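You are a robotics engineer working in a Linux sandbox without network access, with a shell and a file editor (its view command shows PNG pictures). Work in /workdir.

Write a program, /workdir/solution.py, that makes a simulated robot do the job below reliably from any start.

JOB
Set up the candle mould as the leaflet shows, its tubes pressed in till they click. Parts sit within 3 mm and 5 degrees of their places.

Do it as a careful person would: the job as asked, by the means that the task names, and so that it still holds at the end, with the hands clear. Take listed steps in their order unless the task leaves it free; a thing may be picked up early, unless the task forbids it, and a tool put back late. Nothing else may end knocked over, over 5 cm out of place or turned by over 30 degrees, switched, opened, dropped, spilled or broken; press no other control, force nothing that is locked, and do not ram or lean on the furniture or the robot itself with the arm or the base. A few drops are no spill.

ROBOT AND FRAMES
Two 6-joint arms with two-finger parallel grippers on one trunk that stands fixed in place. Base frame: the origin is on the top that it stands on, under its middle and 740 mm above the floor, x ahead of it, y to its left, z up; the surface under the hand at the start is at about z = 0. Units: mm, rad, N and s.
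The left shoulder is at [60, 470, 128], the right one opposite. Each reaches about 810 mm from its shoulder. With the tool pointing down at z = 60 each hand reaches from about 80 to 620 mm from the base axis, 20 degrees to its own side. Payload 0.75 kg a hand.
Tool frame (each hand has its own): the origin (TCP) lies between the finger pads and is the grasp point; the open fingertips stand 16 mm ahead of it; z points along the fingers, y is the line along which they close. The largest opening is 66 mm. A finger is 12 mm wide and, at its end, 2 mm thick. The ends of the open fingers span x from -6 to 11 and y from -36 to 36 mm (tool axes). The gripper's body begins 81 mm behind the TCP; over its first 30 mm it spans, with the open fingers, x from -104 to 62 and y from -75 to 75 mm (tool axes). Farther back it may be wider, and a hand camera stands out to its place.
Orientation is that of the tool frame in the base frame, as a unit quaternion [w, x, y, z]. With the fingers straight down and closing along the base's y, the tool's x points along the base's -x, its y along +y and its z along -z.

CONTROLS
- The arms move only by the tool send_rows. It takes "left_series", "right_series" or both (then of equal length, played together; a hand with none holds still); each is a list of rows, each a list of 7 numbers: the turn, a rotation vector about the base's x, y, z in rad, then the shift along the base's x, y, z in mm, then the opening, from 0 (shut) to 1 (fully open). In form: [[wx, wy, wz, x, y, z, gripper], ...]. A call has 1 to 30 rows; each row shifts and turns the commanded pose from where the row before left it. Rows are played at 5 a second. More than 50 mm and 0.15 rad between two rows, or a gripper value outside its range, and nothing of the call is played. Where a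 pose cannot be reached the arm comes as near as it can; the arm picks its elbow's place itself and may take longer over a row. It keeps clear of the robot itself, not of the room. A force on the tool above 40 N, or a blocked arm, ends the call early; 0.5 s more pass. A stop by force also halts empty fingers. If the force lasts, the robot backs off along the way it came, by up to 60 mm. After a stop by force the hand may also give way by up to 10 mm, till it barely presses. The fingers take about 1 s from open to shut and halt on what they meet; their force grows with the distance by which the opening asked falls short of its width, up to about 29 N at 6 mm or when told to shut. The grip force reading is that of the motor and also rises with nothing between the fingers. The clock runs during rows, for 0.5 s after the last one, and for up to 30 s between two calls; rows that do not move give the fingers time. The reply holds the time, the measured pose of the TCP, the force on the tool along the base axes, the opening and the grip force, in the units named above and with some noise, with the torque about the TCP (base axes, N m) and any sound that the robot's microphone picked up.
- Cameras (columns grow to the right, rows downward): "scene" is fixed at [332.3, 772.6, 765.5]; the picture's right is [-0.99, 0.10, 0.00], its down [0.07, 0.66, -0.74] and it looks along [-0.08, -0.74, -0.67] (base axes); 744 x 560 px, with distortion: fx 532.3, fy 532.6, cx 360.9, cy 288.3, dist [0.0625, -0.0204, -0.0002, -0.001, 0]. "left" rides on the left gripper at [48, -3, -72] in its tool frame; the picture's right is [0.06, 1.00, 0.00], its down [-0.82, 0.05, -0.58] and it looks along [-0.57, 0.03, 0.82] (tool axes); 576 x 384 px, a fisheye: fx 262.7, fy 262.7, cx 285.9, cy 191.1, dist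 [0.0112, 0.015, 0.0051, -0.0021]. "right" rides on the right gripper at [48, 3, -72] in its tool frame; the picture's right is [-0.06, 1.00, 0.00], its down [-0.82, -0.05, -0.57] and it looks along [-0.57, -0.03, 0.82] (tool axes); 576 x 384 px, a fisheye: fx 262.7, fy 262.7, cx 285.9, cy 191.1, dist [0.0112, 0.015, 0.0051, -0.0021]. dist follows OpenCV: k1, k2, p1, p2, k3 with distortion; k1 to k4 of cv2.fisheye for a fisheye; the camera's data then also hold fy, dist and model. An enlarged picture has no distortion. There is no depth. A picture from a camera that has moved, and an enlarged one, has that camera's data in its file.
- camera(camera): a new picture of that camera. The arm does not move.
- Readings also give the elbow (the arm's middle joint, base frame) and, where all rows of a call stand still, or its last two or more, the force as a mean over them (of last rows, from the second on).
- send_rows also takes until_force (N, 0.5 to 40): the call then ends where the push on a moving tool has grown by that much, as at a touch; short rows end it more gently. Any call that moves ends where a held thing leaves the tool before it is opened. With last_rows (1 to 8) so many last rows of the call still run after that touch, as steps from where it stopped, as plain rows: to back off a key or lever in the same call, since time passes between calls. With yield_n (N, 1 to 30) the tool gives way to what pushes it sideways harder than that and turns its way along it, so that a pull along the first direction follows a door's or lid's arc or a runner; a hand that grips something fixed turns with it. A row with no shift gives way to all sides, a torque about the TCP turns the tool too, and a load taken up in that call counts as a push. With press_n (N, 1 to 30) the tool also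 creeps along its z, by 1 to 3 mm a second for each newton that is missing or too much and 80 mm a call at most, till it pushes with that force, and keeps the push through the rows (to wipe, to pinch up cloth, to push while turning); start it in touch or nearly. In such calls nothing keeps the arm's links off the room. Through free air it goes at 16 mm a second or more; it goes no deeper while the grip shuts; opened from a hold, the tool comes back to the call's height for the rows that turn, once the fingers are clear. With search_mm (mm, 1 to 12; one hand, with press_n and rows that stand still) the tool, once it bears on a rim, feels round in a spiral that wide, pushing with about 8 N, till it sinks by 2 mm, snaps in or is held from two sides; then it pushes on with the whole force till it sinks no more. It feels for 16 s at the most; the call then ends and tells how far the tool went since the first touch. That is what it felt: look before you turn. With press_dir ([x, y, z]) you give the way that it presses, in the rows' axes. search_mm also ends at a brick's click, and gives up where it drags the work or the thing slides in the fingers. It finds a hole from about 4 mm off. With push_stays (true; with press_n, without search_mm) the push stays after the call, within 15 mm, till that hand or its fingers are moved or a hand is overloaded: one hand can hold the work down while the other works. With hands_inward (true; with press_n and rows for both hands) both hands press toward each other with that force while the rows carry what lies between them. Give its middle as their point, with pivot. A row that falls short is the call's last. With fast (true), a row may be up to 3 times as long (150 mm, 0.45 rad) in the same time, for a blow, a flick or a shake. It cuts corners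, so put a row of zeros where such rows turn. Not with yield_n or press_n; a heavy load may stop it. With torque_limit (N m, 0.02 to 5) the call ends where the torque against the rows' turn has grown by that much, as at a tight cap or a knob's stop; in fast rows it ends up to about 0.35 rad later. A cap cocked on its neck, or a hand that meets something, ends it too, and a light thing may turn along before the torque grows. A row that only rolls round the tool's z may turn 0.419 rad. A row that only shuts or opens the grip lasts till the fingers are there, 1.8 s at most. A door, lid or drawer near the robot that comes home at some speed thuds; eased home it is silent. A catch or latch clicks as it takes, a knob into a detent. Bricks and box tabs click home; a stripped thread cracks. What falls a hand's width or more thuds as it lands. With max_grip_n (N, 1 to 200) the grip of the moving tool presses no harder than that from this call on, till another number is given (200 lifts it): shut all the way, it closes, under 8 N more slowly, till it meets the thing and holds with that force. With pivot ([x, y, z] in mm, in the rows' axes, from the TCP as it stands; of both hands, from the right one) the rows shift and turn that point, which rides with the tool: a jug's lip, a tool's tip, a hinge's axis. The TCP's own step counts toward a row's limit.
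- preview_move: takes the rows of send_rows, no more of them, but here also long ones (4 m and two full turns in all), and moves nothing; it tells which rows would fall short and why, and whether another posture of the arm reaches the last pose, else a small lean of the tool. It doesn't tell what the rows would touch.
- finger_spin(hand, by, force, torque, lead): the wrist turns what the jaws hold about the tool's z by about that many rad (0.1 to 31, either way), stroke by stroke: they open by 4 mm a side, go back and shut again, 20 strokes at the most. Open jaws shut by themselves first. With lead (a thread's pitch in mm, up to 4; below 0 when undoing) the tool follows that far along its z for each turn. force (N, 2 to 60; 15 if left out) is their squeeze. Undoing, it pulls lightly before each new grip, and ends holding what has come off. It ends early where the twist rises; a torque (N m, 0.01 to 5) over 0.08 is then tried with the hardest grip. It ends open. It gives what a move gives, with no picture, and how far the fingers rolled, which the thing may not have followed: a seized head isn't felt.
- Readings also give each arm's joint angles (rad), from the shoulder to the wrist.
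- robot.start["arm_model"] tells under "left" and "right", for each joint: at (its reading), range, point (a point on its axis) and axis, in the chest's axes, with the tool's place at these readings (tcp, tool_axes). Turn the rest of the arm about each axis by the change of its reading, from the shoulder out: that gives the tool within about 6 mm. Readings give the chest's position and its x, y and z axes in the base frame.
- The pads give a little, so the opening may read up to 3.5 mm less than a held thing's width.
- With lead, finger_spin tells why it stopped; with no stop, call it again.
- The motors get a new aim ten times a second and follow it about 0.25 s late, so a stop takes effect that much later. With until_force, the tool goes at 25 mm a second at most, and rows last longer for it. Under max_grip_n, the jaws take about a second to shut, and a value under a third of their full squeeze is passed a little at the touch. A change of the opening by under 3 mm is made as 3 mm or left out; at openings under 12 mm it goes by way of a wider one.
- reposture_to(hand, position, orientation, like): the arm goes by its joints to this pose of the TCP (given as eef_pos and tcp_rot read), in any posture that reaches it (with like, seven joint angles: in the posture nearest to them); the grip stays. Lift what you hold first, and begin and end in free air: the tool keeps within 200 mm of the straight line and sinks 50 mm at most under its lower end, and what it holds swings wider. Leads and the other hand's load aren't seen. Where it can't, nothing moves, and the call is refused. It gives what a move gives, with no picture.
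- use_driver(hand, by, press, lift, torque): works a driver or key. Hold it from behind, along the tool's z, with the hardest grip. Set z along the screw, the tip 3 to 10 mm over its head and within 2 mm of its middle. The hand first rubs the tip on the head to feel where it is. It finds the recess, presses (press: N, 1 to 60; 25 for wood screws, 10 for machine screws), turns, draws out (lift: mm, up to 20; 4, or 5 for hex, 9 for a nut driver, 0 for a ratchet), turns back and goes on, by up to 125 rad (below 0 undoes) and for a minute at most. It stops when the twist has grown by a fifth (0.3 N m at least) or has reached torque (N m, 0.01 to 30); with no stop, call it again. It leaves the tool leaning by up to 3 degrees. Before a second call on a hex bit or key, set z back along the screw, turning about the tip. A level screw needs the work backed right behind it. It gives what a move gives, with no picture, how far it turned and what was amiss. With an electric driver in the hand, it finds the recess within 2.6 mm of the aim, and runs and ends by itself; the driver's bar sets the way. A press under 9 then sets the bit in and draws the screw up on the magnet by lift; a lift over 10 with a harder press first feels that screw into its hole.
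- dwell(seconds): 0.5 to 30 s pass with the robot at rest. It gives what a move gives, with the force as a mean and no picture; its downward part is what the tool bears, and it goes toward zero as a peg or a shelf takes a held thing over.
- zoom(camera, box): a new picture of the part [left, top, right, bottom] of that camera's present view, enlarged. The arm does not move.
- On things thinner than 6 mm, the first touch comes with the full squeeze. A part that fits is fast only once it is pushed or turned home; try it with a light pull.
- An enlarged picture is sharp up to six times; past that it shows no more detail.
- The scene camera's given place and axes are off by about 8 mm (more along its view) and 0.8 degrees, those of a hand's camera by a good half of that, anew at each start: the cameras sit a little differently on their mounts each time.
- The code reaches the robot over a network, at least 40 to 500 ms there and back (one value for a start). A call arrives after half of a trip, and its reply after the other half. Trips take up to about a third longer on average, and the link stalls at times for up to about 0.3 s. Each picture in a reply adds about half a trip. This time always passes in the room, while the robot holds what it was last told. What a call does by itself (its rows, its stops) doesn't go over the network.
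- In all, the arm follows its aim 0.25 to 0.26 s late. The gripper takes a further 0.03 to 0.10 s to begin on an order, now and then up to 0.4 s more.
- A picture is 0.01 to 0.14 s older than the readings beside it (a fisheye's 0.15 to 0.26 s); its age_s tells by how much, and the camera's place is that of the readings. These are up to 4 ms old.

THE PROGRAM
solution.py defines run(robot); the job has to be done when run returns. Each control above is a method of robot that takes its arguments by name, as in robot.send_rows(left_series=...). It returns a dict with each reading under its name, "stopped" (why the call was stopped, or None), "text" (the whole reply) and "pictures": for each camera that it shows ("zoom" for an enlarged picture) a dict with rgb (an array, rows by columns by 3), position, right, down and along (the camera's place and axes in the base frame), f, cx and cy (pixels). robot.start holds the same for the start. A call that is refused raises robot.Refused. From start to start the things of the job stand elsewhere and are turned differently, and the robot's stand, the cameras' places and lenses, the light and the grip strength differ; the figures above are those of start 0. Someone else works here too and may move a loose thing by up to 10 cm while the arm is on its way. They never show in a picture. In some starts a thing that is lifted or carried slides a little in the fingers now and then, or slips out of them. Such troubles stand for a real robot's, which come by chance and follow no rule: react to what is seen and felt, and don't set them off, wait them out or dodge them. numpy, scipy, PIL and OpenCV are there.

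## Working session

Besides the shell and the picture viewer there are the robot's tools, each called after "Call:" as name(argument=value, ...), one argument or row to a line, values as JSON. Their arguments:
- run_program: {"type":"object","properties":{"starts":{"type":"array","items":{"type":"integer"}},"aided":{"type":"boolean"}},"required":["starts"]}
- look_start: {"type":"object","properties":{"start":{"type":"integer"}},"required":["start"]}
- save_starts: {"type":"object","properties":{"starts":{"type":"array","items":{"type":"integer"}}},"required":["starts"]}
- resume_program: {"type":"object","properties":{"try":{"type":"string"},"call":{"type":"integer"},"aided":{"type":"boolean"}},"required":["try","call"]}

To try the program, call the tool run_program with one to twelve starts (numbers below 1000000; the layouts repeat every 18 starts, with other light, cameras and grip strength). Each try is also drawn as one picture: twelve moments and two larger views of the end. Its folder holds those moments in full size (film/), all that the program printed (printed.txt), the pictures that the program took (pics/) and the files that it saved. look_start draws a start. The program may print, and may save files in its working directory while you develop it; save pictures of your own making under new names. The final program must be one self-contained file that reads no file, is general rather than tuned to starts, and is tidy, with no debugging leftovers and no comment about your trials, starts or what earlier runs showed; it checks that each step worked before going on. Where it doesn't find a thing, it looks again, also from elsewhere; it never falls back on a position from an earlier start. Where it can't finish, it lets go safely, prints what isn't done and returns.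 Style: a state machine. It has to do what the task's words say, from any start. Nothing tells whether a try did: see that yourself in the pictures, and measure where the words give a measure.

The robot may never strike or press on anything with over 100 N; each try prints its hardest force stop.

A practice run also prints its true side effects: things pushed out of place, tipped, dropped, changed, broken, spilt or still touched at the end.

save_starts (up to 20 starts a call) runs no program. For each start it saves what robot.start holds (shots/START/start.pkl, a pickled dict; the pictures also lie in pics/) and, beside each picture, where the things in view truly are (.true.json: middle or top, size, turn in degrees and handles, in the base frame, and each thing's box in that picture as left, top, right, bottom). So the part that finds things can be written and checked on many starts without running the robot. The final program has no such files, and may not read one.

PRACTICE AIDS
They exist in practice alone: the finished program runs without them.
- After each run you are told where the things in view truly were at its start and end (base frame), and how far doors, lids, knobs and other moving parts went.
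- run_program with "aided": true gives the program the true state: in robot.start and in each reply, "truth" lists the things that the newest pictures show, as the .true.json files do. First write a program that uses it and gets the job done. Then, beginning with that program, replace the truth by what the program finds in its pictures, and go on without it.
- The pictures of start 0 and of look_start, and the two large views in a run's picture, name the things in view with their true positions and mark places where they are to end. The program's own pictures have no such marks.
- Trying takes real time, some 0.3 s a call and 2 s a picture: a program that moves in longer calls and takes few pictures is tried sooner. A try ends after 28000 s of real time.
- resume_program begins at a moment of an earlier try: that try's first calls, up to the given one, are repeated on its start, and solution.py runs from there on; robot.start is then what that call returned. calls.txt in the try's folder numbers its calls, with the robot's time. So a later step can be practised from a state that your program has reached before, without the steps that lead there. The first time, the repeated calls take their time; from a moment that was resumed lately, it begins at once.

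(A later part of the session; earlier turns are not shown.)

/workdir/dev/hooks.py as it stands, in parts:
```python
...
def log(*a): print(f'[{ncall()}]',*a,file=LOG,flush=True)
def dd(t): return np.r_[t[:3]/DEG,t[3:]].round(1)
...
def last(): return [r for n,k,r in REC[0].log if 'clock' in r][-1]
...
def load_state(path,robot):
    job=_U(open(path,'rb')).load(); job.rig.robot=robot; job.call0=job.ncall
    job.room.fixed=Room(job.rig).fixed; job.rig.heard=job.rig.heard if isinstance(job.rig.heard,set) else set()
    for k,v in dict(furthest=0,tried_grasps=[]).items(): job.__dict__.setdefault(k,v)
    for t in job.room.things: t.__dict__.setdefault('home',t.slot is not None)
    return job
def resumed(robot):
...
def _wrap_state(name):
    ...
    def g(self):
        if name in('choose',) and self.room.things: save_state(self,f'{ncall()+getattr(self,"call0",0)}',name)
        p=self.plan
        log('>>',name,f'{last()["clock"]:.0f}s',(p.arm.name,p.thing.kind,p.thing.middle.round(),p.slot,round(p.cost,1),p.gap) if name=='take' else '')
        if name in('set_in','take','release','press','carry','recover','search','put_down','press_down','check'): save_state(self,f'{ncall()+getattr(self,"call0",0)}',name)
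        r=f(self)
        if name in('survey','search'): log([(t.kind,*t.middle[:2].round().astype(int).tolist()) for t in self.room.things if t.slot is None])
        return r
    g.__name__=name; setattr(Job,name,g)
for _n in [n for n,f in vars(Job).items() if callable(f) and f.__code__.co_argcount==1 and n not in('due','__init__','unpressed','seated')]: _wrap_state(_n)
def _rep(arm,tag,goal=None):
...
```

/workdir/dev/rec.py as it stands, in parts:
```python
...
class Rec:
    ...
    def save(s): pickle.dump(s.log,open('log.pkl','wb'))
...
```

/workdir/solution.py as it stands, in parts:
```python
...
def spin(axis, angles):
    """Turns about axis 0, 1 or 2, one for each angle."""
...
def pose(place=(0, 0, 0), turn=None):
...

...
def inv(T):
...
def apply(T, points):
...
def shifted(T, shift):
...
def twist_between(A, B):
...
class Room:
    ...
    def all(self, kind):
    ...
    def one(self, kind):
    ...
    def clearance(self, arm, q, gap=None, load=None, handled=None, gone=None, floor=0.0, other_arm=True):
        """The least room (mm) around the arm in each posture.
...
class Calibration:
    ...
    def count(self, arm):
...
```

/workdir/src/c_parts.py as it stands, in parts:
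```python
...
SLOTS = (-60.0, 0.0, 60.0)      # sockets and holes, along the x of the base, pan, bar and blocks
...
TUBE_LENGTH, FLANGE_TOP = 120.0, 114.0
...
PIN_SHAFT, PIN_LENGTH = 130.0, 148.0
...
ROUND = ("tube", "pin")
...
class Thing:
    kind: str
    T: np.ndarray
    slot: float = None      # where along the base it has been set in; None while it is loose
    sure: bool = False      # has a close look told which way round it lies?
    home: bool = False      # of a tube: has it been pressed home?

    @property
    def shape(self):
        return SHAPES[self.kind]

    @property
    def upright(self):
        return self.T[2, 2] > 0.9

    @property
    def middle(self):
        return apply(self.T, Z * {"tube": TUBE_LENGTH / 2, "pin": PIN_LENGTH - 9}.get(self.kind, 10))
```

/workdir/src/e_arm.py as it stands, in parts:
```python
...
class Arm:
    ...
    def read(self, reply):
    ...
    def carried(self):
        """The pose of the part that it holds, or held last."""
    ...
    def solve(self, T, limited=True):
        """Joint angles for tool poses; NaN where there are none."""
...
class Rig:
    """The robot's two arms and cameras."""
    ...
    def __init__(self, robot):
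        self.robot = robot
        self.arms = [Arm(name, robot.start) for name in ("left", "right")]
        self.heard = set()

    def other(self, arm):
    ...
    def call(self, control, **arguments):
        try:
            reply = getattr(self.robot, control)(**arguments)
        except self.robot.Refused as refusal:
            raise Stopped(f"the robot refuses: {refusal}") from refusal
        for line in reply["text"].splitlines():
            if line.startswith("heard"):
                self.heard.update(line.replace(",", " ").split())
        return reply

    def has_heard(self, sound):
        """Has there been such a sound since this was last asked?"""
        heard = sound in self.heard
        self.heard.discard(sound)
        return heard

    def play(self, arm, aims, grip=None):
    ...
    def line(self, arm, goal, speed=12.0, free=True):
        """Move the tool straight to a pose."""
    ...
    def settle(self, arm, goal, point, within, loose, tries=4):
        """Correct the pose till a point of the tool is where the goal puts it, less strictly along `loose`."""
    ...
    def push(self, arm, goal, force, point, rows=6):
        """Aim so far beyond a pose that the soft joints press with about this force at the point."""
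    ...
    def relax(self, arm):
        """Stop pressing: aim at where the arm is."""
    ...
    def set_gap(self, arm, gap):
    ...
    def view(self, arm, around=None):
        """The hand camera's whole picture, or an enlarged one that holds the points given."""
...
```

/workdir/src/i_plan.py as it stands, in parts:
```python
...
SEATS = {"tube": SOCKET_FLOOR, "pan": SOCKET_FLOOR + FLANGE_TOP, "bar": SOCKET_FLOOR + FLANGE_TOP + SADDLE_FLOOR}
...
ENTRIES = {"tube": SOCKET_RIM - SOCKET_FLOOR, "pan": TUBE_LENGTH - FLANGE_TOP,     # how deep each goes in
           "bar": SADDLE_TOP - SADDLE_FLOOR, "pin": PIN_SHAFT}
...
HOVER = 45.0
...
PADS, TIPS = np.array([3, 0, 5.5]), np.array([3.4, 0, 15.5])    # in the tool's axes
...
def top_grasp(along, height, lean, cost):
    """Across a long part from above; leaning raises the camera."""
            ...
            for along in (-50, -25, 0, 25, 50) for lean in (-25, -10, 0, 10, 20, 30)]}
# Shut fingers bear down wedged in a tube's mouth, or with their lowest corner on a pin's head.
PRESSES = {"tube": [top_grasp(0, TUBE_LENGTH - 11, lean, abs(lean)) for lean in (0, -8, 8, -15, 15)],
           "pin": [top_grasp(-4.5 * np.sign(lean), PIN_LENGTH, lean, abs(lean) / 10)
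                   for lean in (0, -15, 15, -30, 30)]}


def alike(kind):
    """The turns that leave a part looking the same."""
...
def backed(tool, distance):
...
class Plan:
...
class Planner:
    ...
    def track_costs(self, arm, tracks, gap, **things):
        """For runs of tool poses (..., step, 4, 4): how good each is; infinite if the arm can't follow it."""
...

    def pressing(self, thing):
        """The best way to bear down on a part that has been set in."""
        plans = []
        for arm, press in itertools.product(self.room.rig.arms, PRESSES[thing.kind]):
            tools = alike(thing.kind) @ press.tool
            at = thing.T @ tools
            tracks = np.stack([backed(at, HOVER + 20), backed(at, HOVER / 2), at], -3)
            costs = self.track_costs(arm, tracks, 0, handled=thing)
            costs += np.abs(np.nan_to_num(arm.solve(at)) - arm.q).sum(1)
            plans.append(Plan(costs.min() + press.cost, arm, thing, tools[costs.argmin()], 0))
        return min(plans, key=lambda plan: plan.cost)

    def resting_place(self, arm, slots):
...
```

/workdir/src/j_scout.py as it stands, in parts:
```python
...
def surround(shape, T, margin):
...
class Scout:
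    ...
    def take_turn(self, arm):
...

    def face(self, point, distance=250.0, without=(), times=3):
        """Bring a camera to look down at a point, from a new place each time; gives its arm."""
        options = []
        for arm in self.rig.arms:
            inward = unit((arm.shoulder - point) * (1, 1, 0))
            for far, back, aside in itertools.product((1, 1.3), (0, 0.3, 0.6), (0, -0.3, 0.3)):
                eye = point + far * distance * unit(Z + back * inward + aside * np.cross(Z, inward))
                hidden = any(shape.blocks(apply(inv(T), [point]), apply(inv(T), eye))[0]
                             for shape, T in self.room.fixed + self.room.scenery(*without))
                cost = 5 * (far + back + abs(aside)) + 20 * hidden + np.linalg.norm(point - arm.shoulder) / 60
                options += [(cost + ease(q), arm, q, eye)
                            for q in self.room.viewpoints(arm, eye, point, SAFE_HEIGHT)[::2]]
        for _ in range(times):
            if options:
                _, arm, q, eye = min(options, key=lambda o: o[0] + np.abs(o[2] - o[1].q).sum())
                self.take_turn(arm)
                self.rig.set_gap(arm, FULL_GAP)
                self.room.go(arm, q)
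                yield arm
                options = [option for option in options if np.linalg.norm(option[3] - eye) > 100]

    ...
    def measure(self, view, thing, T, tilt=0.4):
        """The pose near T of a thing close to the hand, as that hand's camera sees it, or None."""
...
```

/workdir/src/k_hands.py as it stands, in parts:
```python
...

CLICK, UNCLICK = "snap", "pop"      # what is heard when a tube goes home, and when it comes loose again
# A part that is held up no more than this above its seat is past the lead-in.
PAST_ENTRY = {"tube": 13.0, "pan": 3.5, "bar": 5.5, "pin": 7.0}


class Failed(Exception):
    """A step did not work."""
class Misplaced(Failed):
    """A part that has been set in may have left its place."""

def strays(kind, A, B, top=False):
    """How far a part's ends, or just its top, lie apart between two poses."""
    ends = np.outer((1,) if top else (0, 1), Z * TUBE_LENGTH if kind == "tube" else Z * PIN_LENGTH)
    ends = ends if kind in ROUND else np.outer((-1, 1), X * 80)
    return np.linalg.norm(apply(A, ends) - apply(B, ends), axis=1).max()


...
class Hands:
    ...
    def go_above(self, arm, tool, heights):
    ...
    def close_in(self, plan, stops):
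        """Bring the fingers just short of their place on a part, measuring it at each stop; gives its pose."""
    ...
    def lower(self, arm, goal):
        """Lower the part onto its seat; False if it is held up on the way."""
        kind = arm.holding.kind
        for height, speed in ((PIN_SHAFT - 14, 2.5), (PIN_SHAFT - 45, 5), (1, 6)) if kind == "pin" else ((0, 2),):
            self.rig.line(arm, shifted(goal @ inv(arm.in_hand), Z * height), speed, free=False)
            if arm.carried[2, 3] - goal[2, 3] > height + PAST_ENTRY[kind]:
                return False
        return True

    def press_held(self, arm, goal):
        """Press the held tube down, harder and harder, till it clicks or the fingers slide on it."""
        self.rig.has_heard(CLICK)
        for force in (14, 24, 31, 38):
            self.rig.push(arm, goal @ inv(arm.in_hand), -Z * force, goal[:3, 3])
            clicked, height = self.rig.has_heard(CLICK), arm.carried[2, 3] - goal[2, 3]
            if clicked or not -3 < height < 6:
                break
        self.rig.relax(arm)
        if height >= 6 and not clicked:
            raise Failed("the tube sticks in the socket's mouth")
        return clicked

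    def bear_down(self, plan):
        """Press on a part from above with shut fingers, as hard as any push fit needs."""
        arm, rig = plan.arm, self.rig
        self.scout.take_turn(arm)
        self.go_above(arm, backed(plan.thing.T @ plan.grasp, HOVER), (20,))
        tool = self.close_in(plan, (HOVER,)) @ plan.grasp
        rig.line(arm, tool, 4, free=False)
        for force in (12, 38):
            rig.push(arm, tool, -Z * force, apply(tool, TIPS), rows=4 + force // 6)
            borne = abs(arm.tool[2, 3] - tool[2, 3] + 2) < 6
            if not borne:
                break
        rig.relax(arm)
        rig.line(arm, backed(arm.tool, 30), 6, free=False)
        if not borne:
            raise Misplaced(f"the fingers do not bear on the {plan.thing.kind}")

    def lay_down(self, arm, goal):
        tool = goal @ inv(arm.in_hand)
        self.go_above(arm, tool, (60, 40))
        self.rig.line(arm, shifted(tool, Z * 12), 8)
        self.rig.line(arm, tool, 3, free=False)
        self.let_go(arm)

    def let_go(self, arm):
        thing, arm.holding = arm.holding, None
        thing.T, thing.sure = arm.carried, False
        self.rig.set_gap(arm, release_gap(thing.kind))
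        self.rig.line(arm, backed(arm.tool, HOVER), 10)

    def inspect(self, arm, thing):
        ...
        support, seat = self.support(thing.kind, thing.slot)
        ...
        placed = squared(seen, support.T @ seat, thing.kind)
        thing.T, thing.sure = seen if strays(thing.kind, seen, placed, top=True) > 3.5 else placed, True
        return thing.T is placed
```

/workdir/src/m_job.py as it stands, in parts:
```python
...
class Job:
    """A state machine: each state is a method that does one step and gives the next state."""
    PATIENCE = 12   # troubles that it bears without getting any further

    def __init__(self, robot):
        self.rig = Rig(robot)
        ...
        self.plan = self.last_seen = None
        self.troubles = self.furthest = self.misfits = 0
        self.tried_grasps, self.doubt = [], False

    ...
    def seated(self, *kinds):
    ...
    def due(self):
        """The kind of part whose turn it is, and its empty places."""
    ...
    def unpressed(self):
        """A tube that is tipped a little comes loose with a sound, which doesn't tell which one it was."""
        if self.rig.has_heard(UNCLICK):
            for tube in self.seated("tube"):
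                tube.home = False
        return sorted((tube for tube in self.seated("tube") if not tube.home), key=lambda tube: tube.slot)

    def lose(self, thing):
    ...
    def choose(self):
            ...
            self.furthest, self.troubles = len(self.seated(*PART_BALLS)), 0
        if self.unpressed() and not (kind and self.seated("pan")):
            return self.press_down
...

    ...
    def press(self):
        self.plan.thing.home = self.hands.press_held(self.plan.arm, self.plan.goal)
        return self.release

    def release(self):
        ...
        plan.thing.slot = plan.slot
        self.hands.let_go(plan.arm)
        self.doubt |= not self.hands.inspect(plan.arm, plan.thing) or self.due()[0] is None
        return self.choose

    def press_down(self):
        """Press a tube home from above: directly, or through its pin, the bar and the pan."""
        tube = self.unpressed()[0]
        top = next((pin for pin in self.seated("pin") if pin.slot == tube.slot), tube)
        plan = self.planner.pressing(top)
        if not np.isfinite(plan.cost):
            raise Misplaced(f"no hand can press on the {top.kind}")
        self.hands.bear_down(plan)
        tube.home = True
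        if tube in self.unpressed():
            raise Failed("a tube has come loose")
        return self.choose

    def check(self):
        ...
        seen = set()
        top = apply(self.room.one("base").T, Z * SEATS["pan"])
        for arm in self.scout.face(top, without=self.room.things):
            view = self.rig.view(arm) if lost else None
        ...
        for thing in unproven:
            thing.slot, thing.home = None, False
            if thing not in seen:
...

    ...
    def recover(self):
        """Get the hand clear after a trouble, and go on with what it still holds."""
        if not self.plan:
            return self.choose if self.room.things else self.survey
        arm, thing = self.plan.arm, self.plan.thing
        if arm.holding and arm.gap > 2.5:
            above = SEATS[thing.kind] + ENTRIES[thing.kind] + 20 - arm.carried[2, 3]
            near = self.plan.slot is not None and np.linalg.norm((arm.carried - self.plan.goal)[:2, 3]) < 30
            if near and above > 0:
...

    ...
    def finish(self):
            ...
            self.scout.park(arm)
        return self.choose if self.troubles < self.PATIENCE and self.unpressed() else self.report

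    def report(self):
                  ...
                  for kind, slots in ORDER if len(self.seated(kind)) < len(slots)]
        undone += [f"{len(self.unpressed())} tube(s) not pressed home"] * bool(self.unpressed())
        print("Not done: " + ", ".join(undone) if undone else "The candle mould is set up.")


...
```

```bash
cd /workdir; cp -r src bak/src_022; python3 - <<'E'
import re
def sub(f,a,b):
    s=open(f).read(); assert s.count(a)==1,(f,a,s.count(a)); open(f,'w').write(s.replace(a,b))
f='src/e_arm.py'
sub(f,'''        self.heard = set()
''','''        self.clicked = 0    # how many tubes are home: each snaps as it goes home and pops if it comes loose
''')
sub(f,'''                self.heard.update(line.replace(",", " ").split())
        return reply

    def has_heard(self, sound):
        """Has there been such a sound since this was last asked?"""
        heard = sound in self.heard
        self.heard.discard(sound)
        return heard
''','''                self.clicked = np.clip(self.clicked + line.count("snap") - line.count("pop"), 0, len(SLOTS))
        return reply
''')
f='src/c_parts.py'
sub(f,'''    home: bool = False      # of a tube: has it been pressed home?
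''','''    pressed: int = 0        # of a tube: the number of the last press that should have sent it home
''')
f='src/i_plan.py'
sub(f,'''# Shut fingers bear down wedged in a tube's mouth, or with their lowest corner on a pin's head.
PRESSES = {"tube": [top_grasp(0, TUBE_LENGTH - 11, lean, abs(lean)) for lean in (0, -8, 8, -15, 15)],
           "pin": [top_grasp(-4.5 * np.sign(lean), PIN_LENGTH, lean, abs(lean) / 10)
                   for lean in (0, -15, 15, -30, 30)]}
''','''RIM_GAP = 20.5      # fingers that are open this wide straddle the bar and bear on a tube's rim
''')
sub(f,'''    def pressing(self, thing):
        """The best way to bear down on a part that has been set in."""
        plans = []
        for arm, press in itertools.product(self.room.rig.arms, PRESSES[thing.kind]):
            tools = alike(thing.kind) @ press.tool
            at = thing.T @ tools
            tracks = np.stack([backed(at, HOVER + 20), backed(at, HOVER / 2), at], -3)
            costs = self.track_costs(arm, tracks, 0, handled=thing)
            costs += np.abs(np.nan_to_num(arm.solve(at)) - arm.q).sum(1)
            plans.append(Plan(costs.min() + press.cost, arm, thing, tools[costs.argmin()], 0))
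        return min(plans, key=lambda plan: plan.cost)
''','''    def pressing(self, tube):
        """The best way to bring the fingertips onto a tube's rim, going by the pan if that is on."""
        guide = next((pan for pan in self.room.all("pan") if pan.slot is not None), tube)
        along, _, height = apply(inv(guide.T) @ tube.T, Z * TUBE_LENGTH)
        rim = pose((min(SLOTS, key=lambda slot: abs(slot - along)), 0, height))
        plans = []
        for arm, lean in itertools.product(self.room.rig.arms, (0, -8, 8, -15, 15)):
            tools = rim @ alike(guide.kind) @ top_grasp(0, 0, lean, 0).tool
            tracks = np.stack([backed(guide.T @ tools, far) for far in (2 * HOVER, HOVER, 8)], -3)
            costs = self.track_costs(arm, tracks, RIM_GAP + 9, handled=guide) + abs(lean)
            costs += np.abs(np.nan_to_num(arm.solve(tracks[:, -1])) - arm.q).sum(1)
            plans.append(Plan(costs.min(), arm, guide, tools[costs.argmin()], RIM_GAP + 9))
        return min(plans, key=lambda plan: plan.cost)
''')
f='src/k_hands.py'
sub(f,'''CLICK, UNCLICK = "snap", "pop"      # what is heard when a tube goes home, and when it comes loose again
# A part that is held up no more than this above its seat is past the lead-in.
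PAST_ENTRY = {"tube": 13.0, "pan": 3.5, "bar": 5.5, "pin": 7.0}
''','''# On its way in a part stops at these heights above its seat, coming at these speeds. The bar and the pins
# slide the last bit by themselves: a hand that held them there would tip the tubes till they came loose.
DESCENTS = {"tube": ((0, 2),), "pan": ((1, 2),), "bar": ((9, 3),), "pin": ((116, 2.5), (85, 5), (55, 6), (25, 6))}
HELD_UP = {"tube": 13.0, "pan": 3.0, "bar": 4.0, "pin": 7.0}    # one that stays this much higher has caught
''')
sub(f,'''        kind = arm.holding.kind
        for height, speed in ((PIN_SHAFT - 14, 2.5), (PIN_SHAFT - 45, 5), (1, 6)) if kind == "pin" else ((0, 2),):
            self.rig.line(arm, shifted(goal @ inv(arm.in_hand), Z * height), speed, free=False)
            if arm.carried[2, 3] - goal[2, 3] > height + PAST_ENTRY[kind]:
                return False
        return True
''','''        kind = arm.holding.kind
        for height, speed in DESCENTS[kind]:
            tool = shifted(goal @ inv(arm.in_hand), Z * height)
            self.rig.line(arm, tool, speed, free=False)
            if arm.tool[2, 3] - tool[2, 3] > HELD_UP[kind]:
                return False
            if height > 5:
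                self.rig.settle(arm, tool, apply(inv(tool), apply(goal, Z * ENTRIES[kind])), 0.9, Z, 2)
        return True
''')
sub(f,'''        self.rig.has_heard(CLICK)
        for force in (14, 24, 31, 38):
            self.rig.push(arm, goal @ inv(arm.in_hand), -Z * force, goal[:3, 3])
            clicked, height = self.rig.has_heard(CLICK), arm.carried[2, 3] - goal[2, 3]
''','''        for force in (14, 24, 31, 38):
            self.rig.push(arm, goal @ inv(arm.in_hand), -Z * force, goal[:3, 3])
            clicked, height = self.rig.clicked > before, arm.carried[2, 3] - goal[2, 3]
''')
sub(f,'def press_held(self, arm, goal):','def press_held(self, arm, goal, before):')
sub(f,'''        """Press on a part from above with shut fingers, as hard as any push fit needs."""
        arm, rig = plan.arm, self.rig
        self.scout.take_turn(arm)
        self.go_above(arm, backed(plan.thing.T @ plan.grasp, HOVER), (20,))
        tool = self.close_in(plan, (HOVER,)) @ plan.grasp
        rig.line(arm, tool, 4, free=False)
        for force in (12, 38):
            rig.push(arm, tool, -Z * force, apply(tool, TIPS), rows=4 + force // 6)
            borne = abs(arm.tool[2, 3] - tool[2, 3] + 2) < 6
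            if not borne:
                break
        rig.relax(arm)
        rig.line(arm, backed(arm.tool, 30), 6, free=False)
        if not borne:
            raise Misplaced(f"the fingers do not bear on the {plan.thing.kind}")
''','''        """Press on a tube's rim with the fingertips, till it clicks or as hard as any push fit needs."""
        arm, rig, before = plan.arm, self.rig, self.rig.clicked
        self.scout.take_turn(arm)
        self.go_above(arm, backed(plan.thing.T @ plan.grasp, HOVER + 20), (20,))
        tool = self.close_in(plan, (HOVER + 20, 22)) @ plan.grasp
        rig.line(arm, backed(tool, 5), 5)
        rig.settle(arm, backed(tool, 5), TIPS, 0.7, Z, 3)
        rig.set_gap(arm, RIM_GAP)
        for force in (12, 27, 33, 40):
            rig.push(arm, tool, -Z * force, apply(tool, TIPS))
            borne = abs(arm.tool[2, 3] - tool[2, 3] + 2) < 6
            if rig.clicked > before or not borne:
                break
        rig.relax(arm)
        rig.line(arm, backed(tool, 5), 3, free=False)
        rig.set_gap(arm, plan.gap)
        rig.line(arm, backed(tool, HOVER + 20), 8)
        if not borne:
            raise Misplaced("the fingers do not bear on the tube")
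''')
sub(f,'''def strays(kind, A, B, top=False):
    """How far a part's ends, or just its top, lie apart between two poses."""
    ends = np.outer((1,) if top else (0, 1), Z * TUBE_LENGTH if kind == "tube" else Z * PIN_LENGTH)
    ends = ends if kind in ROUND else np.outer((-1, 1), X * 80)
    return np.linalg.norm(apply(A, ends) - apply(B, ends), axis=1).max()
''','''def strays(kind, A, B, eye=None):
    """How far a part's ends lie apart between two poses; of a part in its place, those that an eye sees."""
    ends = np.outer((0, 1) if eye is None else (1,), Z * TUBE_LENGTH if kind == "tube" else Z * PIN_LENGTH)
    ends = ends if kind in ROUND else np.outer((-1, 1), X * 80)
    off = apply(A, ends) - apply(B, ends)
    if eye is not None:     # an eye tells distances far less well than directions
        rays = apply(A, ends) - eye
        off -= 0.6 * rays * ((off * rays).sum(1) / (rays * rays).sum(1))[:, None]
    return np.linalg.norm(off, axis=1).max()
''')
sub(f,'''seen if strays(thing.kind, seen, placed, top=True) > 3.5 else placed, True''','''seen if strays(thing.kind, seen, placed, view.eye) > 3 else placed, True''')
sub(f,'''    def let_go(self, arm):
        thing, arm.holding = arm.holding, None
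        thing.T, thing.sure = arm.carried, False
''','''    def let_go(self, arm, goal):
        thing, arm.holding = arm.holding, None
        thing.T, thing.sure = goal, False
''')
sub(f,'''        self.let_go(arm)

''','''        self.let_go(arm, goal)

''')
f='src/j_scout.py'
sub(f,'''    def face(self, point, distance=250.0, without=(), times=3):
        """Bring a camera to look down at a point, from a new place each time; gives its arm."""''','''    def face(self, point, distance=250.0, slant=0.0, without=(), times=3):
        """Bring a camera to look down at a point, from a new place each time; gives its arm."""''')
sub(f,'''(1, 1.3), (0, 0.3, 0.6), (0, -0.3, 0.3)):''','''(1, 1.3), (0, 0.3, 0.6), (0, -0.4, 0.4)):''')
sub(f,'''cost = 5 * (far + back + abs(aside)) + 20 * hidden + np.linalg.norm(point - arm.shoulder) / 60
''','''cost = 5 * (far + abs(np.hypot(back, aside) - slant)) + 20 * hidden
                cost += np.linalg.norm(point - arm.shoulder) / 60
''')
f='src/m_job.py'
sub(f,'''self.troubles = self.furthest = self.misfits = 0''','''self.troubles = self.furthest = self.misfits = self.presses = 0''')
sub(f,'''    PATIENCE = 12   # troubles that it bears without getting any further
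''','''    PATIENCE = 12   # troubles that it bears without getting any further
    PRESSES = 24    # times that it presses on a tube at the most
''')
sub(f,'''        """A tube that is tipped a little comes loose with a sound, which doesn't tell which one it was."""
        if self.rig.has_heard(UNCLICK):
            for tube in self.seated("tube"):
                tube.home = False
        return sorted((tube for tube in self.seated("tube") if not tube.home), key=lambda tube: tube.slot)
''','''        return max(len(self.seated("tube")) - self.rig.clicked, 0)

    def press_is_due(self):
        """Tubes are pressed home before the pan goes on; those that come loose later, at the very end."""
        return self.unpressed() and self.presses < self.PRESSES and not (self.due()[0] and self.seated("pan"))
''')
sub(f,'''        if self.unpressed() and not (kind and self.seated("pan")):''','''        if self.press_is_due():''')
sub(f,'''        self.plan.thing.home = self.hands.press_held(self.plan.arm, self.plan.goal)
''','''        self.presses += 1
        if self.hands.press_held(self.plan.arm, self.plan.goal, min(self.rig.clicked, len(self.seated("tube")))):
            self.plan.thing.pressed = self.presses
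''')
sub(f,'self.hands.let_go(plan.arm)','self.hands.let_go(plan.arm, plan.goal)')
sub(f,'''        """Press a tube home from above: directly, or through its pin, the bar and the pan."""
        tube = self.unpressed()[0]
        top = next((pin for pin in self.seated("pin") if pin.slot == tube.slot), tube)
        plan = self.planner.pressing(top)
        if not np.isfinite(plan.cost):
            raise Misplaced(f"no hand can press on the {top.kind}")
        self.hands.bear_down(plan)
        tube.home = True
        if tube in self.unpressed():
            raise Failed("a tube has come loose")
        return self.choose
''','''        """The sounds don't tell which tube is loose, so the tubes are pressed from above in turn."""
        tube = min(self.seated("tube"), key=lambda tube: tube.pressed)
        tube.pressed = self.presses = self.presses + 1
        plan = self.planner.pressing(tube)
        if not np.isfinite(plan.cost):
            raise Misplaced("no hand can press on the tube")
        self.hands.bear_down(plan)
        self.doubt = self.due()[0] is None and not self.unpressed()
        return self.choose
''')
sub(f,'''        top = apply(self.room.one("base").T, Z * SEATS["pan"])
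        for arm in self.scout.face(top, without=self.room.things):''','''        top = apply(self.room.one("base").T, Z * SEATS["bar"])
        for arm in self.scout.face(top, 200, 0.7, self.room.things):''')
sub(f,'thing.slot, thing.home = None, False','thing.slot, thing.pressed = None, 0')
sub(f,'''        if not self.plan:
            return self.choose if self.room.things else self.survey
''','''        if not self.plan:
            for arm in self.rig.arms:
                if self.room.clearance(arm, arm.q) < 8:
                    self.rig.line(arm, backed(arm.tool, HOVER + 20), 6, free=False)
            return self.choose if self.room.things else self.survey
''')
sub(f,'self.troubles < self.PATIENCE and self.unpressed() else','self.troubles < self.PATIENCE and self.press_is_due() else')
sub(f,'''[f"{len(self.unpressed())} tube(s) not pressed home"]''','''[f"{self.unpressed()} tube(s) not heard to click"]''')
sub(f,''' or self.due()[0] is None
        return self.choose''','''
        self.doubt |= self.due()[0] is None and not self.unpressed()
        return self.choose''')
f='dev/hooks.py'
sub(f,'''; job.rig.heard=job.rig.heard if isinstance(job.rig.heard,set) else set()''','')
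sub(f,'''    for t in job.room.things: t.__dict__.setdefault('home',t.slot is not None)
''','')
sub(f,"not in('due','__init__','unpressed','seated')","not in('due','__init__','unpressed','seated','press_is_due')")
sub(f,"log('>>',name,f'{last()[\"clock\"]:.0f}s',","log('>>',name,f'{last()[\"clock\"]:.0f}s c{self.rig.clicked}',")
E
cat >> dev/hooks.py <<'E'
_call=Rig.call
def call(self,control,**k):
    r=_call(self,control,**k); h=[l for l in r['text'].split('\n') if 'heard' in l]
    if h: log('   HEARD',h,sys._getframe(1).f_code.co_name,[sys._getframe(i).f_code.co_name for i in range(2,7)])
    return r
Rig.call=call
E
cat > dev/x6.py <<'E'
def run(robot):
    R=REC[0]=Rec(robot); t0=time.time(); c0=time.process_time()
    try:
        J=resumed(R) or Job(R)
        J.run(getattr(J,getattr(J,'state_name','survey'))); rig=J.rig
        log('EXPERIMENT')
        B=J.room.one('base').T; sg=np.sign(B[1,0])
        for rnd in range(3):
            if J.due()[0]: break
            arm=rig.arms[rnd%2]; s=sg*arm.side
            y,pt=B[:3,0]*s,((94.7+5)*s,0,SEATS['pan']+20)
            J.scout.take_turn(arm); rig.set_gap(arm,0)
            at=B@pose(pt)@alike('bar')@pose(turn=spin(1,np.pi))@pose(-TIPS)
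            c=J.planner.track_costs(arm,np.stack([backed(at,80),backed(at,60)],-3),0); t=at[c.argmin()]
            J.hands.go_above(arm,backed(t,50),(20,0)); rig.line(arm,backed(t,40),10)
            pan=J.room.one('pan'); b0=J.scout.measure(rig.view(arm,surround(pan.shape,pan.T,10)),pan,pan.T); t=shifted(t,b0[:3,3]-pan.T[:3,3]); rig.line(arm,shifted(t,y*3),6)
            for d in (0,2,3,4,5,6,7,8):
                rig.line(arm,shifted(t,-y*d),2,free=False); log('  side',d,dd(twist_between(t,arm.tool))[3:])
                if rig.clicked<=2-rnd: break
            rig.line(arm,shifted(t,y*5),3); rig.line(arm,shifted(t,Z*55+y*5),8)
            J.presses=3
            for tb in J.seated('tube'): tb.pressed=0
            J.run(J.choose)
    except Exception: log(traceback.format_exc())
    finally: R.save(); log('END real',round(time.time()-t0),'cpu',round(time.process_time()-c0),'MB',__import__('resource').getrusage(0).ru_maxrss//1024)
E
rm -f tmp/resume_*; dev/build.sh dev/hooks.py dev/x6.py; grep -n "has_heard\|\.home\|PRESSES\|PAST_ENTRY" solution.py; du -sh runs; df -h /workdir | tail -1
```

```text
2250 solution.py
1906:    PRESSES = 24    # times that it presses on a tube at the most
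1944:        return self.unpressed() and self.presses < self.PRESSES and not (self.due()[0] and self.seated("pan"))
1.6G	runs
/dev/vda        252G  3.1G   79G   4% /
```

Call:
run_program(
  starts=[36,37,42,47],
)

```text
start 36: the program ran to its end; ended at 1015 s after 521 calls; force stops 0; side effects: none; picture: runs/023_start36/film.png
truly, at the start (base frame, mm): pouring pan middle [304.0, 391.0, 13.0], turned 9.0 degrees; wick bar middle [25.0, 196.0, 9.0], turned 128.0 degrees; wick pin middle [11.0, -237.0, 79.0], turned 95.0 degrees; wick pin middle [6.0, -178.0, 79.0], turned 95.0 degrees; wick pin middle [2.0, -118.0, 79.0], turned 95.0 degrees; mould tube middle [311.0, -255.0, 14.0], turned -22.0 degrees; mould tube middle [211.0, -273.0, 14.0], turned -178.0 degrees; mould tube middle [255.0, 132.0, 14.0], turned -169.0 degrees; tube block middle [299.0, -165.0, 11.0], turned 71.0 degrees; pin block middle [7.0, -178.0, 25.0], turned 94.0 degrees
truly, at the end (base frame, mm): pouring pan middle [190.0, 50.0, 147.0], turned -90.0 degrees; wick bar middle [190.0, 49.0, 158.0], turned -90.0 degrees; wick pin middle [190.0, -10.0, 111.0], turned 15.0 degrees; wick pin middle [190.0, 49.0, 111.0], turned 32.0 degrees; wick pin middle [189.0, 109.0, 111.0], turned 121.0 degrees; mould tube middle [190.0, -10.0, 80.0], turned -166.0 degrees; mould tube middle [190.0, 110.0, 80.0], turned -120.0 degrees; mould tube middle [190.0, 50.0, 80.0], turned -104.0 degrees; tube block middle [299.0, -165.0, 11.0], turned 71.0 degrees
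choose: no hand can take the tube
choose: no hand can take the tube
choose: no hand can take the tube
choose: no hand can take the tube
choose: no hand can take the tube
choose: no hand can take the tube
choose: no hand can take the tube
choose: no hand can take the tube
choose: no hand can take the tube
The candle mould is set up.
The candle mould is set up.
The candle mould is set up.
The candle mould is set up.

start 37: the program ran to its end; ended at 922 s after 501 calls; force stops 0; side effects: none; picture: runs/023_start37/film.png
truly, at the start (base frame, mm): pouring pan middle [328.0, 230.0, 13.0], turned -2.0 degrees; wick bar middle [145.0, 138.0, 9.0], turned 15.0 degrees; wick pin middle [99.0, -309.0, 79.0], turned 90.0 degrees; wick pin middle [99.0, -249.0, 79.0], turned 90.0 degrees; wick pin middle [99.0, -189.0, 79.0], turned 90.0 degrees; mould tube middle [164.0, -308.0, 14.0], turned 7.0 degrees; mould tube middle [267.0, -430.0, 14.0], turned 89.0 degrees; mould tube middle [-34.0, -180.0, 14.0], turned -14.0 degrees; tube block middle [220.0, -270.0, 11.0], turned 90.0 degrees; pin block middle [100.0, -250.0, 25.0], turned 90.0 degrees
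truly, at the end (base frame, mm): pouring pan middle [190.0, -1.0, 147.0], turned 91.0 degrees; wick bar middle [190.0, -1.0, 158.0], turned -89.0 degrees; wick pin middle [190.0, 0.0, 111.0], turned 28.0 degrees; wick pin middle [189.0, 60.0, 111.0], turned 75.0 degrees; wick pin middle [191.0, -60.0, 111.0], turned -158.0 degrees; mould tube middle [190.0, 0.0, 80.0], turned -94.0 degrees; mould tube middle [190.0, 60.0, 80.0], turned -104.0 degrees; mould tube middle [190.0, -60.0, 80.0], turned -150.0 degrees; tube block middle [220.0, -270.0, 11.0], turned 90.0 degrees; pin block middle [99.0, -250.0, 25.0], turned 90.0 degrees
The candle mould is set up.
The candle mould is set up.
The candle mould is set up.
The candle mould is set up.

start 42: the program ran to its end; ended at 839 s after 392 calls; force stops 12, the hardest at 55 N; side effects: cm bar is still touched; cm pin3 is still touched; picture: runs/023_start42/film.png
truly, at the start (base frame, mm): pouring pan middle [152.0, -255.0, 13.0], turned -11.0 degrees; wick bar middle [334.0, -180.0, 9.0], turned 130.0 degrees; wick pin middle [424.0, 238.0, 79.0], turned -81.0 degrees; wick pin middle [434.0, 179.0, 79.0], turned -81.0 degrees; wick pin middle [443.0, 120.0, 79.0], turned -81.0 degrees; mould tube middle [246.0, 104.0, 60.0], turned 52.0 degrees; mould tube middle [214.0, 35.0, 14.0], turned -35.0 degrees; mould tube middle [214.0, -71.0, 14.0], turned -3.0 degrees; pin block middle [432.0, 180.0, 25.0], turned -81.0 degrees; tube block middle [280.0, 320.0, 11.0], turned -90.0 degrees; leaflet middle [669.0, 22.0, 133.0], turned -85.0 degrees
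truly, at the end (base frame, mm): pouring pan middle [315.0, 53.0, 149.0], turned -94.0 degrees; wick bar middle [433.0, 385.0, 87.0], turned 120.0 degrees; wick pin middle [452.0, 348.0, 65.0], turned 4.0 degrees; wick pin middle [436.0, 373.0, 22.0], turned 11.0 degrees; wick pin middle [468.0, 323.0, 125.0], turned -61.0 degrees; mould tube middle [312.0, 51.0, 82.0], turned -35.0 degrees; mould tube middle [314.0, 112.0, 82.0], turned 2.0 degrees; mould tube middle [310.0, -9.0, 82.0], turned -167.0 degrees; tube block middle [280.0, 320.0, 11.0], turned -90.0 degrees; pin block middle [431.0, 180.0, 25.0], turned -80.0 degrees; leaflet middle [669.0, 22.0, 133.0], turned -85.0 degrees
take: the pan is not under the hand
check: the bar does not sit in its place
carry: the bar cannot be made out in the hand
carry: the bar cannot be made out in the hand
carry: the bar cannot be made out in the hand
put_down: stopped in row 9 (left hand): the force on the tool passed its limit at 48 N (the readings are from after the stop); the commanded pose is now the measured one
put_down: stopped in row 6 (left hand): the force on the tool passed its limit at 46 N (the readings are from after the stop); the commanded pose is now the measured one
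put_down: stopped in row 6 (left hand): the force on the tool passed its limit at 53 N (the readings are from after the stop); the commanded pose is now the measured one
put_down: stopped in row 6 (left hand): the force on the tool passed its limit at 48 N (the readings are from after the stop); the commanded pose is now the measured one
put_down: stopped in row 6 (left hand): the force on the tool passed its limit at 55 N (the readings are from after the stop); the commanded pose is now the measured one
put_down: stopped in row 6 (left hand): the force on the tool passed its limit at 49 N (the readings are from after the stop); the commanded pose is now the measured one
put_down: stopped in row 6 (left hand): the force on the tool passed its limit at 47 N (the readings are from after the stop); the commanded pose is now the measured one
put_down: stopped in row 6 (left hand): the force on the tool passed its limit at 44 N (the readings are from after the stop); the commanded pose is now the measured one
put_down: stopped in row 6 (left hand): the force on the tool passed its limit at 52 N (the readings are from after the stop); the commanded pose is now the measured one
put_down: stopped in row 6 (left hand): the force on the tool passed its limit at 44 N (the readings are from after the stop); the commanded pose is now the measured one
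put_down: stopped in row 6 (left hand): the force on the tool passed its limit at 52 N (the readings are from after the stop); the commanded pose is now the measured one
put_down: stopped in row 6 (left hand): the force on the tool passed its limit at 54 N (the readings are from after the stop); the commanded pose is now the measured one
Not done: 1 bar(s) not set in, 3 tube(s) not heard to click

start 47: the program ran to its end; ended at 859 s after 409 calls; force stops 0; side effects: none; picture: runs/023_start47/film.png
truly, at the start (base frame, mm): pouring pan middle [272.0, -362.0, 13.0], turned 150.0 degrees; wick bar middle [409.0, -190.0, 9.0], turned 62.0 degrees; wick pin middle [316.0, 352.0, 79.0], turned -79.0 degrees; wick pin middle [328.0, 293.0, 79.0], turned -79.0 degrees; wick pin middle [339.0, 235.0, 79.0], turned -79.0 degrees; mould tube middle [401.0, 8.0, 14.0], turned -105.0 degrees; mould tube middle [223.0, 121.0, 60.0], turned 147.0 degrees; mould tube middle [448.0, 142.0, 14.0], turned 154.0 degrees; pin block middle [326.0, 294.0, 25.0], turned -79.0 degrees; tube block middle [230.0, 270.0, 11.0], turned -90.0 degrees; leaflet middle [662.0, -68.0, 133.0], turned -90.0 degrees
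truly, at the end (base frame, mm): pouring pan middle [260.0, 0.0, 147.0], turned -90.0 degrees; wick bar middle [260.0, 0.0, 158.0], turned -90.0 degrees; wick pin middle [260.0, 61.0, 111.0], turned -79.0 degrees; wick pin middle [260.0, 1.0, 111.0], turned -45.0 degrees; wick pin middle [260.0, -59.0, 111.0], turned -95.0 degrees; mould tube middle [260.0, 0.0, 80.0], turned -5.0 degrees; mould tube middle [260.0, -60.0, 80.0], turned 134.0 degrees; mould tube middle [260.0, 60.0, 80.0], turned 36.0 degrees; pin block middle [324.0, 293.0, 25.0], turned -78.0 degrees; tube block middle [230.0, 270.0, 11.0], turned -90.0 degrees
The candle mould is set up.
The candle mould is set up.
The candle mould is set up.
The candle mould is set up.
```

```bash
cd /workdir; for s in 36 37 47; do echo == $s; grep "HEARD\|END\|EXPERIMENT\|>> press_down\|inspect [FN]\|Trace" runs/023_start$s/out.txt | cut -c1-150; done; echo; tail -1 runs/023_start42/out.txt; grep -v "settle\|   fit" runs/023_start42/out.txt | sed -n 45,140p | cut -c1-170
```

```text
== 36
[81] >> press_down 187s c0 
[98]    HEARD ['heard: snap'] play ['push', 'push', 'bear_down', 'press_down', 'g']
[130] >> press_down 283s c1 
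[146]    HEARD ['heard: snap'] play ['push', 'push', 'bear_down', 'press_down', 'g']
[198]    HEARD ['heard: snap'] play ['push', 'push', 'press_held', 'press', 'g']
[417] EXPERIMENT
[427]    HEARD ['heard: pop'] play ['follow', 'line', 'run', '<module>', '_run_code']
[428]    HEARD ['heard: snap'] play ['follow', 'line', 'run', '<module>', '_run_code']
[438]    HEARD ['heard: pop'] play ['follow', 'line', 'run', '<module>', '_run_code']
[442]    HEARD ['heard: pop'] play ['follow', 'line', 'run', '<module>', '_run_code']
[443]    HEARD ['heard: snap, snap'] play ['follow', 'line', 'run', '<module>', '_run_code']
[455]    HEARD ['heard: pop'] play ['follow', 'line', 'run', '<module>', '_run_code']
[456]    HEARD ['heard: pop, pop'] play ['follow', 'line', 'run', '<module>', '_run_code']
[458] >> press_down 904s c0 
[472]    HEARD ['heard: snap'] play ['push', 'push', 'bear_down', 'press_down', 'g']
[476] >> press_down 936s c1 
[492]    HEARD ['heard: snap'] play ['push', 'push', 'bear_down', 'press_down', 'g']
[496] >> press_down 970s c2 
[509]    HEARD ['heard: snap'] play ['push', 'push', 'bear_down', 'press_down', 'g']
[521] END real 634 cpu 84 MB 752
== 37
[72]    HEARD ['heard: snap'] play ['push', 'push', 'press_held', 'press', 'g']
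[106]    HEARD ['heard: snap'] play ['push', 'push', 'press_held', 'press', 'g']
[142]    HEARD ['heard: snap'] play ['push', 'push', 'press_held', 'press', 'g']
[377] EXPERIMENT
[386]    HEARD ['heard: pop, pop, pop'] play ['follow', 'line', 'run', '<module>', '_run_code']
[387]    HEARD ['heard: snap, snap, snap'] play ['follow', 'line', 'run', '<module>', '_run_code']
[396]    HEARD ['heard: pop'] play ['follow', 'line', 'run', '<module>', '_run_code']
[397]    HEARD ['heard: pop'] play ['follow', 'line', 'run', '<module>', '_run_code']
[399] >> press_down 740s c1 
[415]    HEARD ['heard: snap'] play ['push', 'push', 'bear_down', 'press_down', 'g']
[419] >> press_down 776s c2 
[431]    HEARD ['heard: snap'] play ['push', 'push', 'bear_down', 'press_down', 'g']
[450]    HEARD ['heard: pop'] play ['follow', 'line', 'run', '<module>', '_run_code']
[452]    HEARD ['heard: pop, pop'] play ['follow', 'line', 'run', '<module>', '_run_code']
[453]    HEARD ['heard: snap'] play ['follow', 'line', 'run', '<module>', '_run_code']
[454] >> press_down 842s c1 
[469]    HEARD ['heard: snap'] play ['push', 'push', 'bear_down', 'press_down', 'g']
[473] >> press_down 872s c2 
[489]    HEARD ['heard: snap'] play ['push', 'push', 'bear_down', 'press_down', 'g']
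[501] END real 586 cpu 81 MB 752
== 47
[81]    HEARD ['heard: snap'] play ['push', 'push', 'press_held', 'press', 'g']
[126] >> press_down 275s c1 
[140]    HEARD ['heard: snap'] play ['push', 'push', 'bear_down', 'press_down', 'g']
[171]    HEARD ['heard: snap'] play ['push', 'push', 'press_held', 'press', 'g']
[349] EXPERIMENT
[356]    HEARD ['heard: pop, pop, pop'] play ['follow', 'line', 'run', '<module>', '_run_code']
[357]    HEARD ['heard: snap, snap, snap'] play ['follow', 'line', 'run', '<module>', '_run_code']
[369]    HEARD ['heard: pop, pop, pop'] play ['follow', 'line', 'run', '<module>', '_run_code']
[370]    HEARD ['heard: snap, snap, snap'] play ['follow', 'line', 'run', '<module>', '_run_code']
[379]    HEARD ['heard: pop'] play ['follow', 'line', 'run', '<module>', '_run_code']
[380]    HEARD ['heard: pop, pop'] play ['follow', 'line', 'run', '<module>', '_run_code']
[381]    HEARD ['heard: snap, snap'] play ['follow', 'line', 'run', '<module>', '_run_code']
[382] >> press_down 810s c2 
[397]    HEARD ['heard: snap'] play ['push', 'push', 'bear_down', 'press_down', 'g']
[409] END real 540 cpu 70 MB 771

[392] END real 570 cpu 83 MB 785
[146] >> choose 341s c3 
[151] >> take 356s c3 ('right', 'pan', array([ 147., -255.,   12.]), 0.0, np.float64(9.1), np.float64(66.0))
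[156] PRINT take: the pan is not under the hand
[156] >> recover 369s c3 
[157] >> choose 372s c3 
[157] >> search 372s c3 
[159] [('base', 305, 50), ('leaflet', 668, 25), ('pin block', 428, 179), ('pin', 440, 119), ('pin', 420, 237), ('pin', 431, 179), ('tube block', 275, 320), ('bar', 330, -
[159] >> choose 375s c3 
[161] >> take 378s c3 ('right', 'pan', array([ 181., -301.,   12.]), 0.0, np.float64(9.0), np.float64(66.0))
[173] >> carry 406s c3 
[175] >> set_in 412s c3 
[192]    lined [ 0.2 -0.1  0.1 -0.  -0.5 13.4] [0.7, 0.5, -1.1] 53.7 32.9 []
[193]    lowered True [ 0.   0.1  0.2 -1.4 -0.3  0.5] [-1.0, -2.8, -3.1] 53.7 32.9 []
[193] >> release 440s c3 
[196]    inspect True pan [0. 0. 0. 0. 0. 0.]
[196] >> choose 444s c3 
[198] >> take 450s c3 ('right', 'bar', array([ 330., -180.,   11.]), 0.0, np.float64(10.2), np.float64(36.1))
[211] >> carry 474s c3 
[213] >> set_in 480s c3 
[219]    lined [ 0.3  0.   0.3 -0.2  0.5 16.3] [0.4, 0.1, -0.7] 15.0 33.0 []
[220]    lowered True [-0.3  0.  -0.1 -0.4 -0.4  7.3] [-3.6, -7.7, -4.8] 15.0 32.8 []
[220] >> release 490s c3 
[223]    inspect True bar [0. 0. 0. 0. 0. 0.]
[223] >> choose 494s c3 
[223] >> take 494s c3 ('left', 'pin', array([420., 237., 145.]), 0.0, np.float64(8.2), np.float64(35.6))
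[237] >> carry 529s c3 
[239] >> set_in 534s c3 
[246]    lined [  0.2  -0.2   0.   -0.4  -0.1 134.9] [2.5, -1.8, 1.0] 14.3 33.0 []
[256]    lowered True [-0.1  0.2  0.1 -0.5 -0.4 23.9] [0.0, -1.7, -0.6] 14.3 33.0 []
[256] >> release 564s c3 
[259]    inspect True pin [0. 0. 0. 0. 0. 0.]
[259] >> choose 568s c3 
[259] >> take 568s c3 ('left', 'pin', array([431., 179., 145.]), 60.0, np.float64(8.2), np.float64(35.6))
[274] >> carry 597s c3 
[276] >> set_in 601s c3 
[283]    lined [  0.1   0.1  -0.   -0.7   0.4 136.5] [-0.7, -0.6, 0.0] 14.3 33.3 []
[292]    lowered True [-0.1  0.   0.3  0.4 -0.  26. ] [1.5, 0.0, -0.2] 14.3 32.9 ['heard: snap']
[292] >> release 630s c3 
[295]    inspect True pin [0. 0. 0. 0. 0. 0.]
[295] >> choose 634s c3 
[295] >> take 634s c3 ('right', 'pin', array([440., 119., 144.]), -60.0, np.float64(8.7), np.float64(35.6))
[311] >> carry 672s c3 
[313] >> set_in 676s c3 
[319]    lined [ -0.1   0.1   0.   -0.   -0.6 135.8] [4.0, 4.5, 2.9] 14.3 32.4 []
[328]    lowered True [ 0.1 -0.  -0.1  0.4  0.  25.5] [2.7, 2.5, 1.7] 14.3 33.6 []
[328] >> release 702s c3 
[331]    inspect True pin [0. 0. 0. 0. 0. 0.]
[331] >> choose 707s c3 
[331] >> check 707s c3 
[334]    inspect True pin [0. 0. 0. 0. 0. 0.]
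[335]    inspect True pin [0. 0. 0. 0. 0. 0.]
[336]    inspect True pin [0. 0. 0. 0. 0. 0.]
[337]    inspect False bar [-2.5  2.6  0.5  0.5 -2.5  5.6]
[338]    inspect True pan [0. 0. 0. 0. 0. 0.]
[343]    inspect False bar [-3.5  0.1  0.6  0.4 -0.9  5. ]
[345]    inspect False bar [-0.5  0.4 -0.1 -1.7 -1.   3.4]
[345] PRINT check: the bar does not sit in its place
[345] >> recover 738s c3 
[345] >> choose 738s c3 
[345] >> take 738s c3 ('left', 'bar', array([304.,  49., 162.]), 0.0, np.float64(11.7), np.float64(36.1))
[358] >> carry 762s c3 
[362]    HEARD ['heard: pop, pop, pop'] play ['follow', 'travel', 'go', 'park', 'carry']
[362] PRINT carry: the bar cannot be made out in the hand
[362] >> recover 772s c0 
[362] >> carry 772s c0 
[365] PRINT carry: the bar cannot be made out in the hand
[365] >> recover 772s c0 
[365] >> carry 772s c0 
[368] PRINT carry: the bar cannot be made out in the hand
[368] >> recover 772s c0 
[368] >> carry 772s c0 
[368] >> put_down 772s c0 
[370] PRINT put_down: stopped in row 9 (left hand): the force on the tool passed its limit at 48 N (the readings are from after the stop); the commanded pose is now the m
[370] >> recover 788s c0 
[370] >> carry 788s c0 
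[370] >> put_down 788s c0 
[372] PRINT put_down: stopped in row 6 (left hand): the force on the tool passed its limit at 46 N (the readings are from after the stop); the commanded pose is now the m
[372] >> recover 792s c0 
[372] >> carry 792s c0 
[372] >> put_down 792s c0 
[374] PRINT put_down: stopped in row 6 (left hand): the force on the tool passed its limit at 53 N (the readings are from after the stop); the commanded pose is now the m
[374] >> recover 797s c0 
[374] >> carry 797s c0 
[374] >> put_down 797s c0 
[376] PRINT put_down: stopped in row 6 (left hand): the force on the tool passed its limit at 48 N (the readings are from after the stop); the commanded pose is now the m
[376] >> recover 801s c0 
[376] >> carry 801s c0 
[376] >> put_down 801s c0 
[378] PRINT put_down: stopped in row 6 (left hand): the force on the tool passed its limit at 55 N (the readings are from after the stop); the commanded pose is now the m
[378] >> recover 806s c0 
[378] >> carry 806s c0 
[378] >> put_down 806s c0 
[380] PRINT put_down: stopped in row 6 (left hand): the force on the tool passed its limit at 49 N (the readings are from after the stop); the commanded pose is now the m
[380] >> recover 810s c0 
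[380] >> carry 810s c0 
[380] >> put_down 810s c0 
```

View /workdir/runs/023_start42/film.png

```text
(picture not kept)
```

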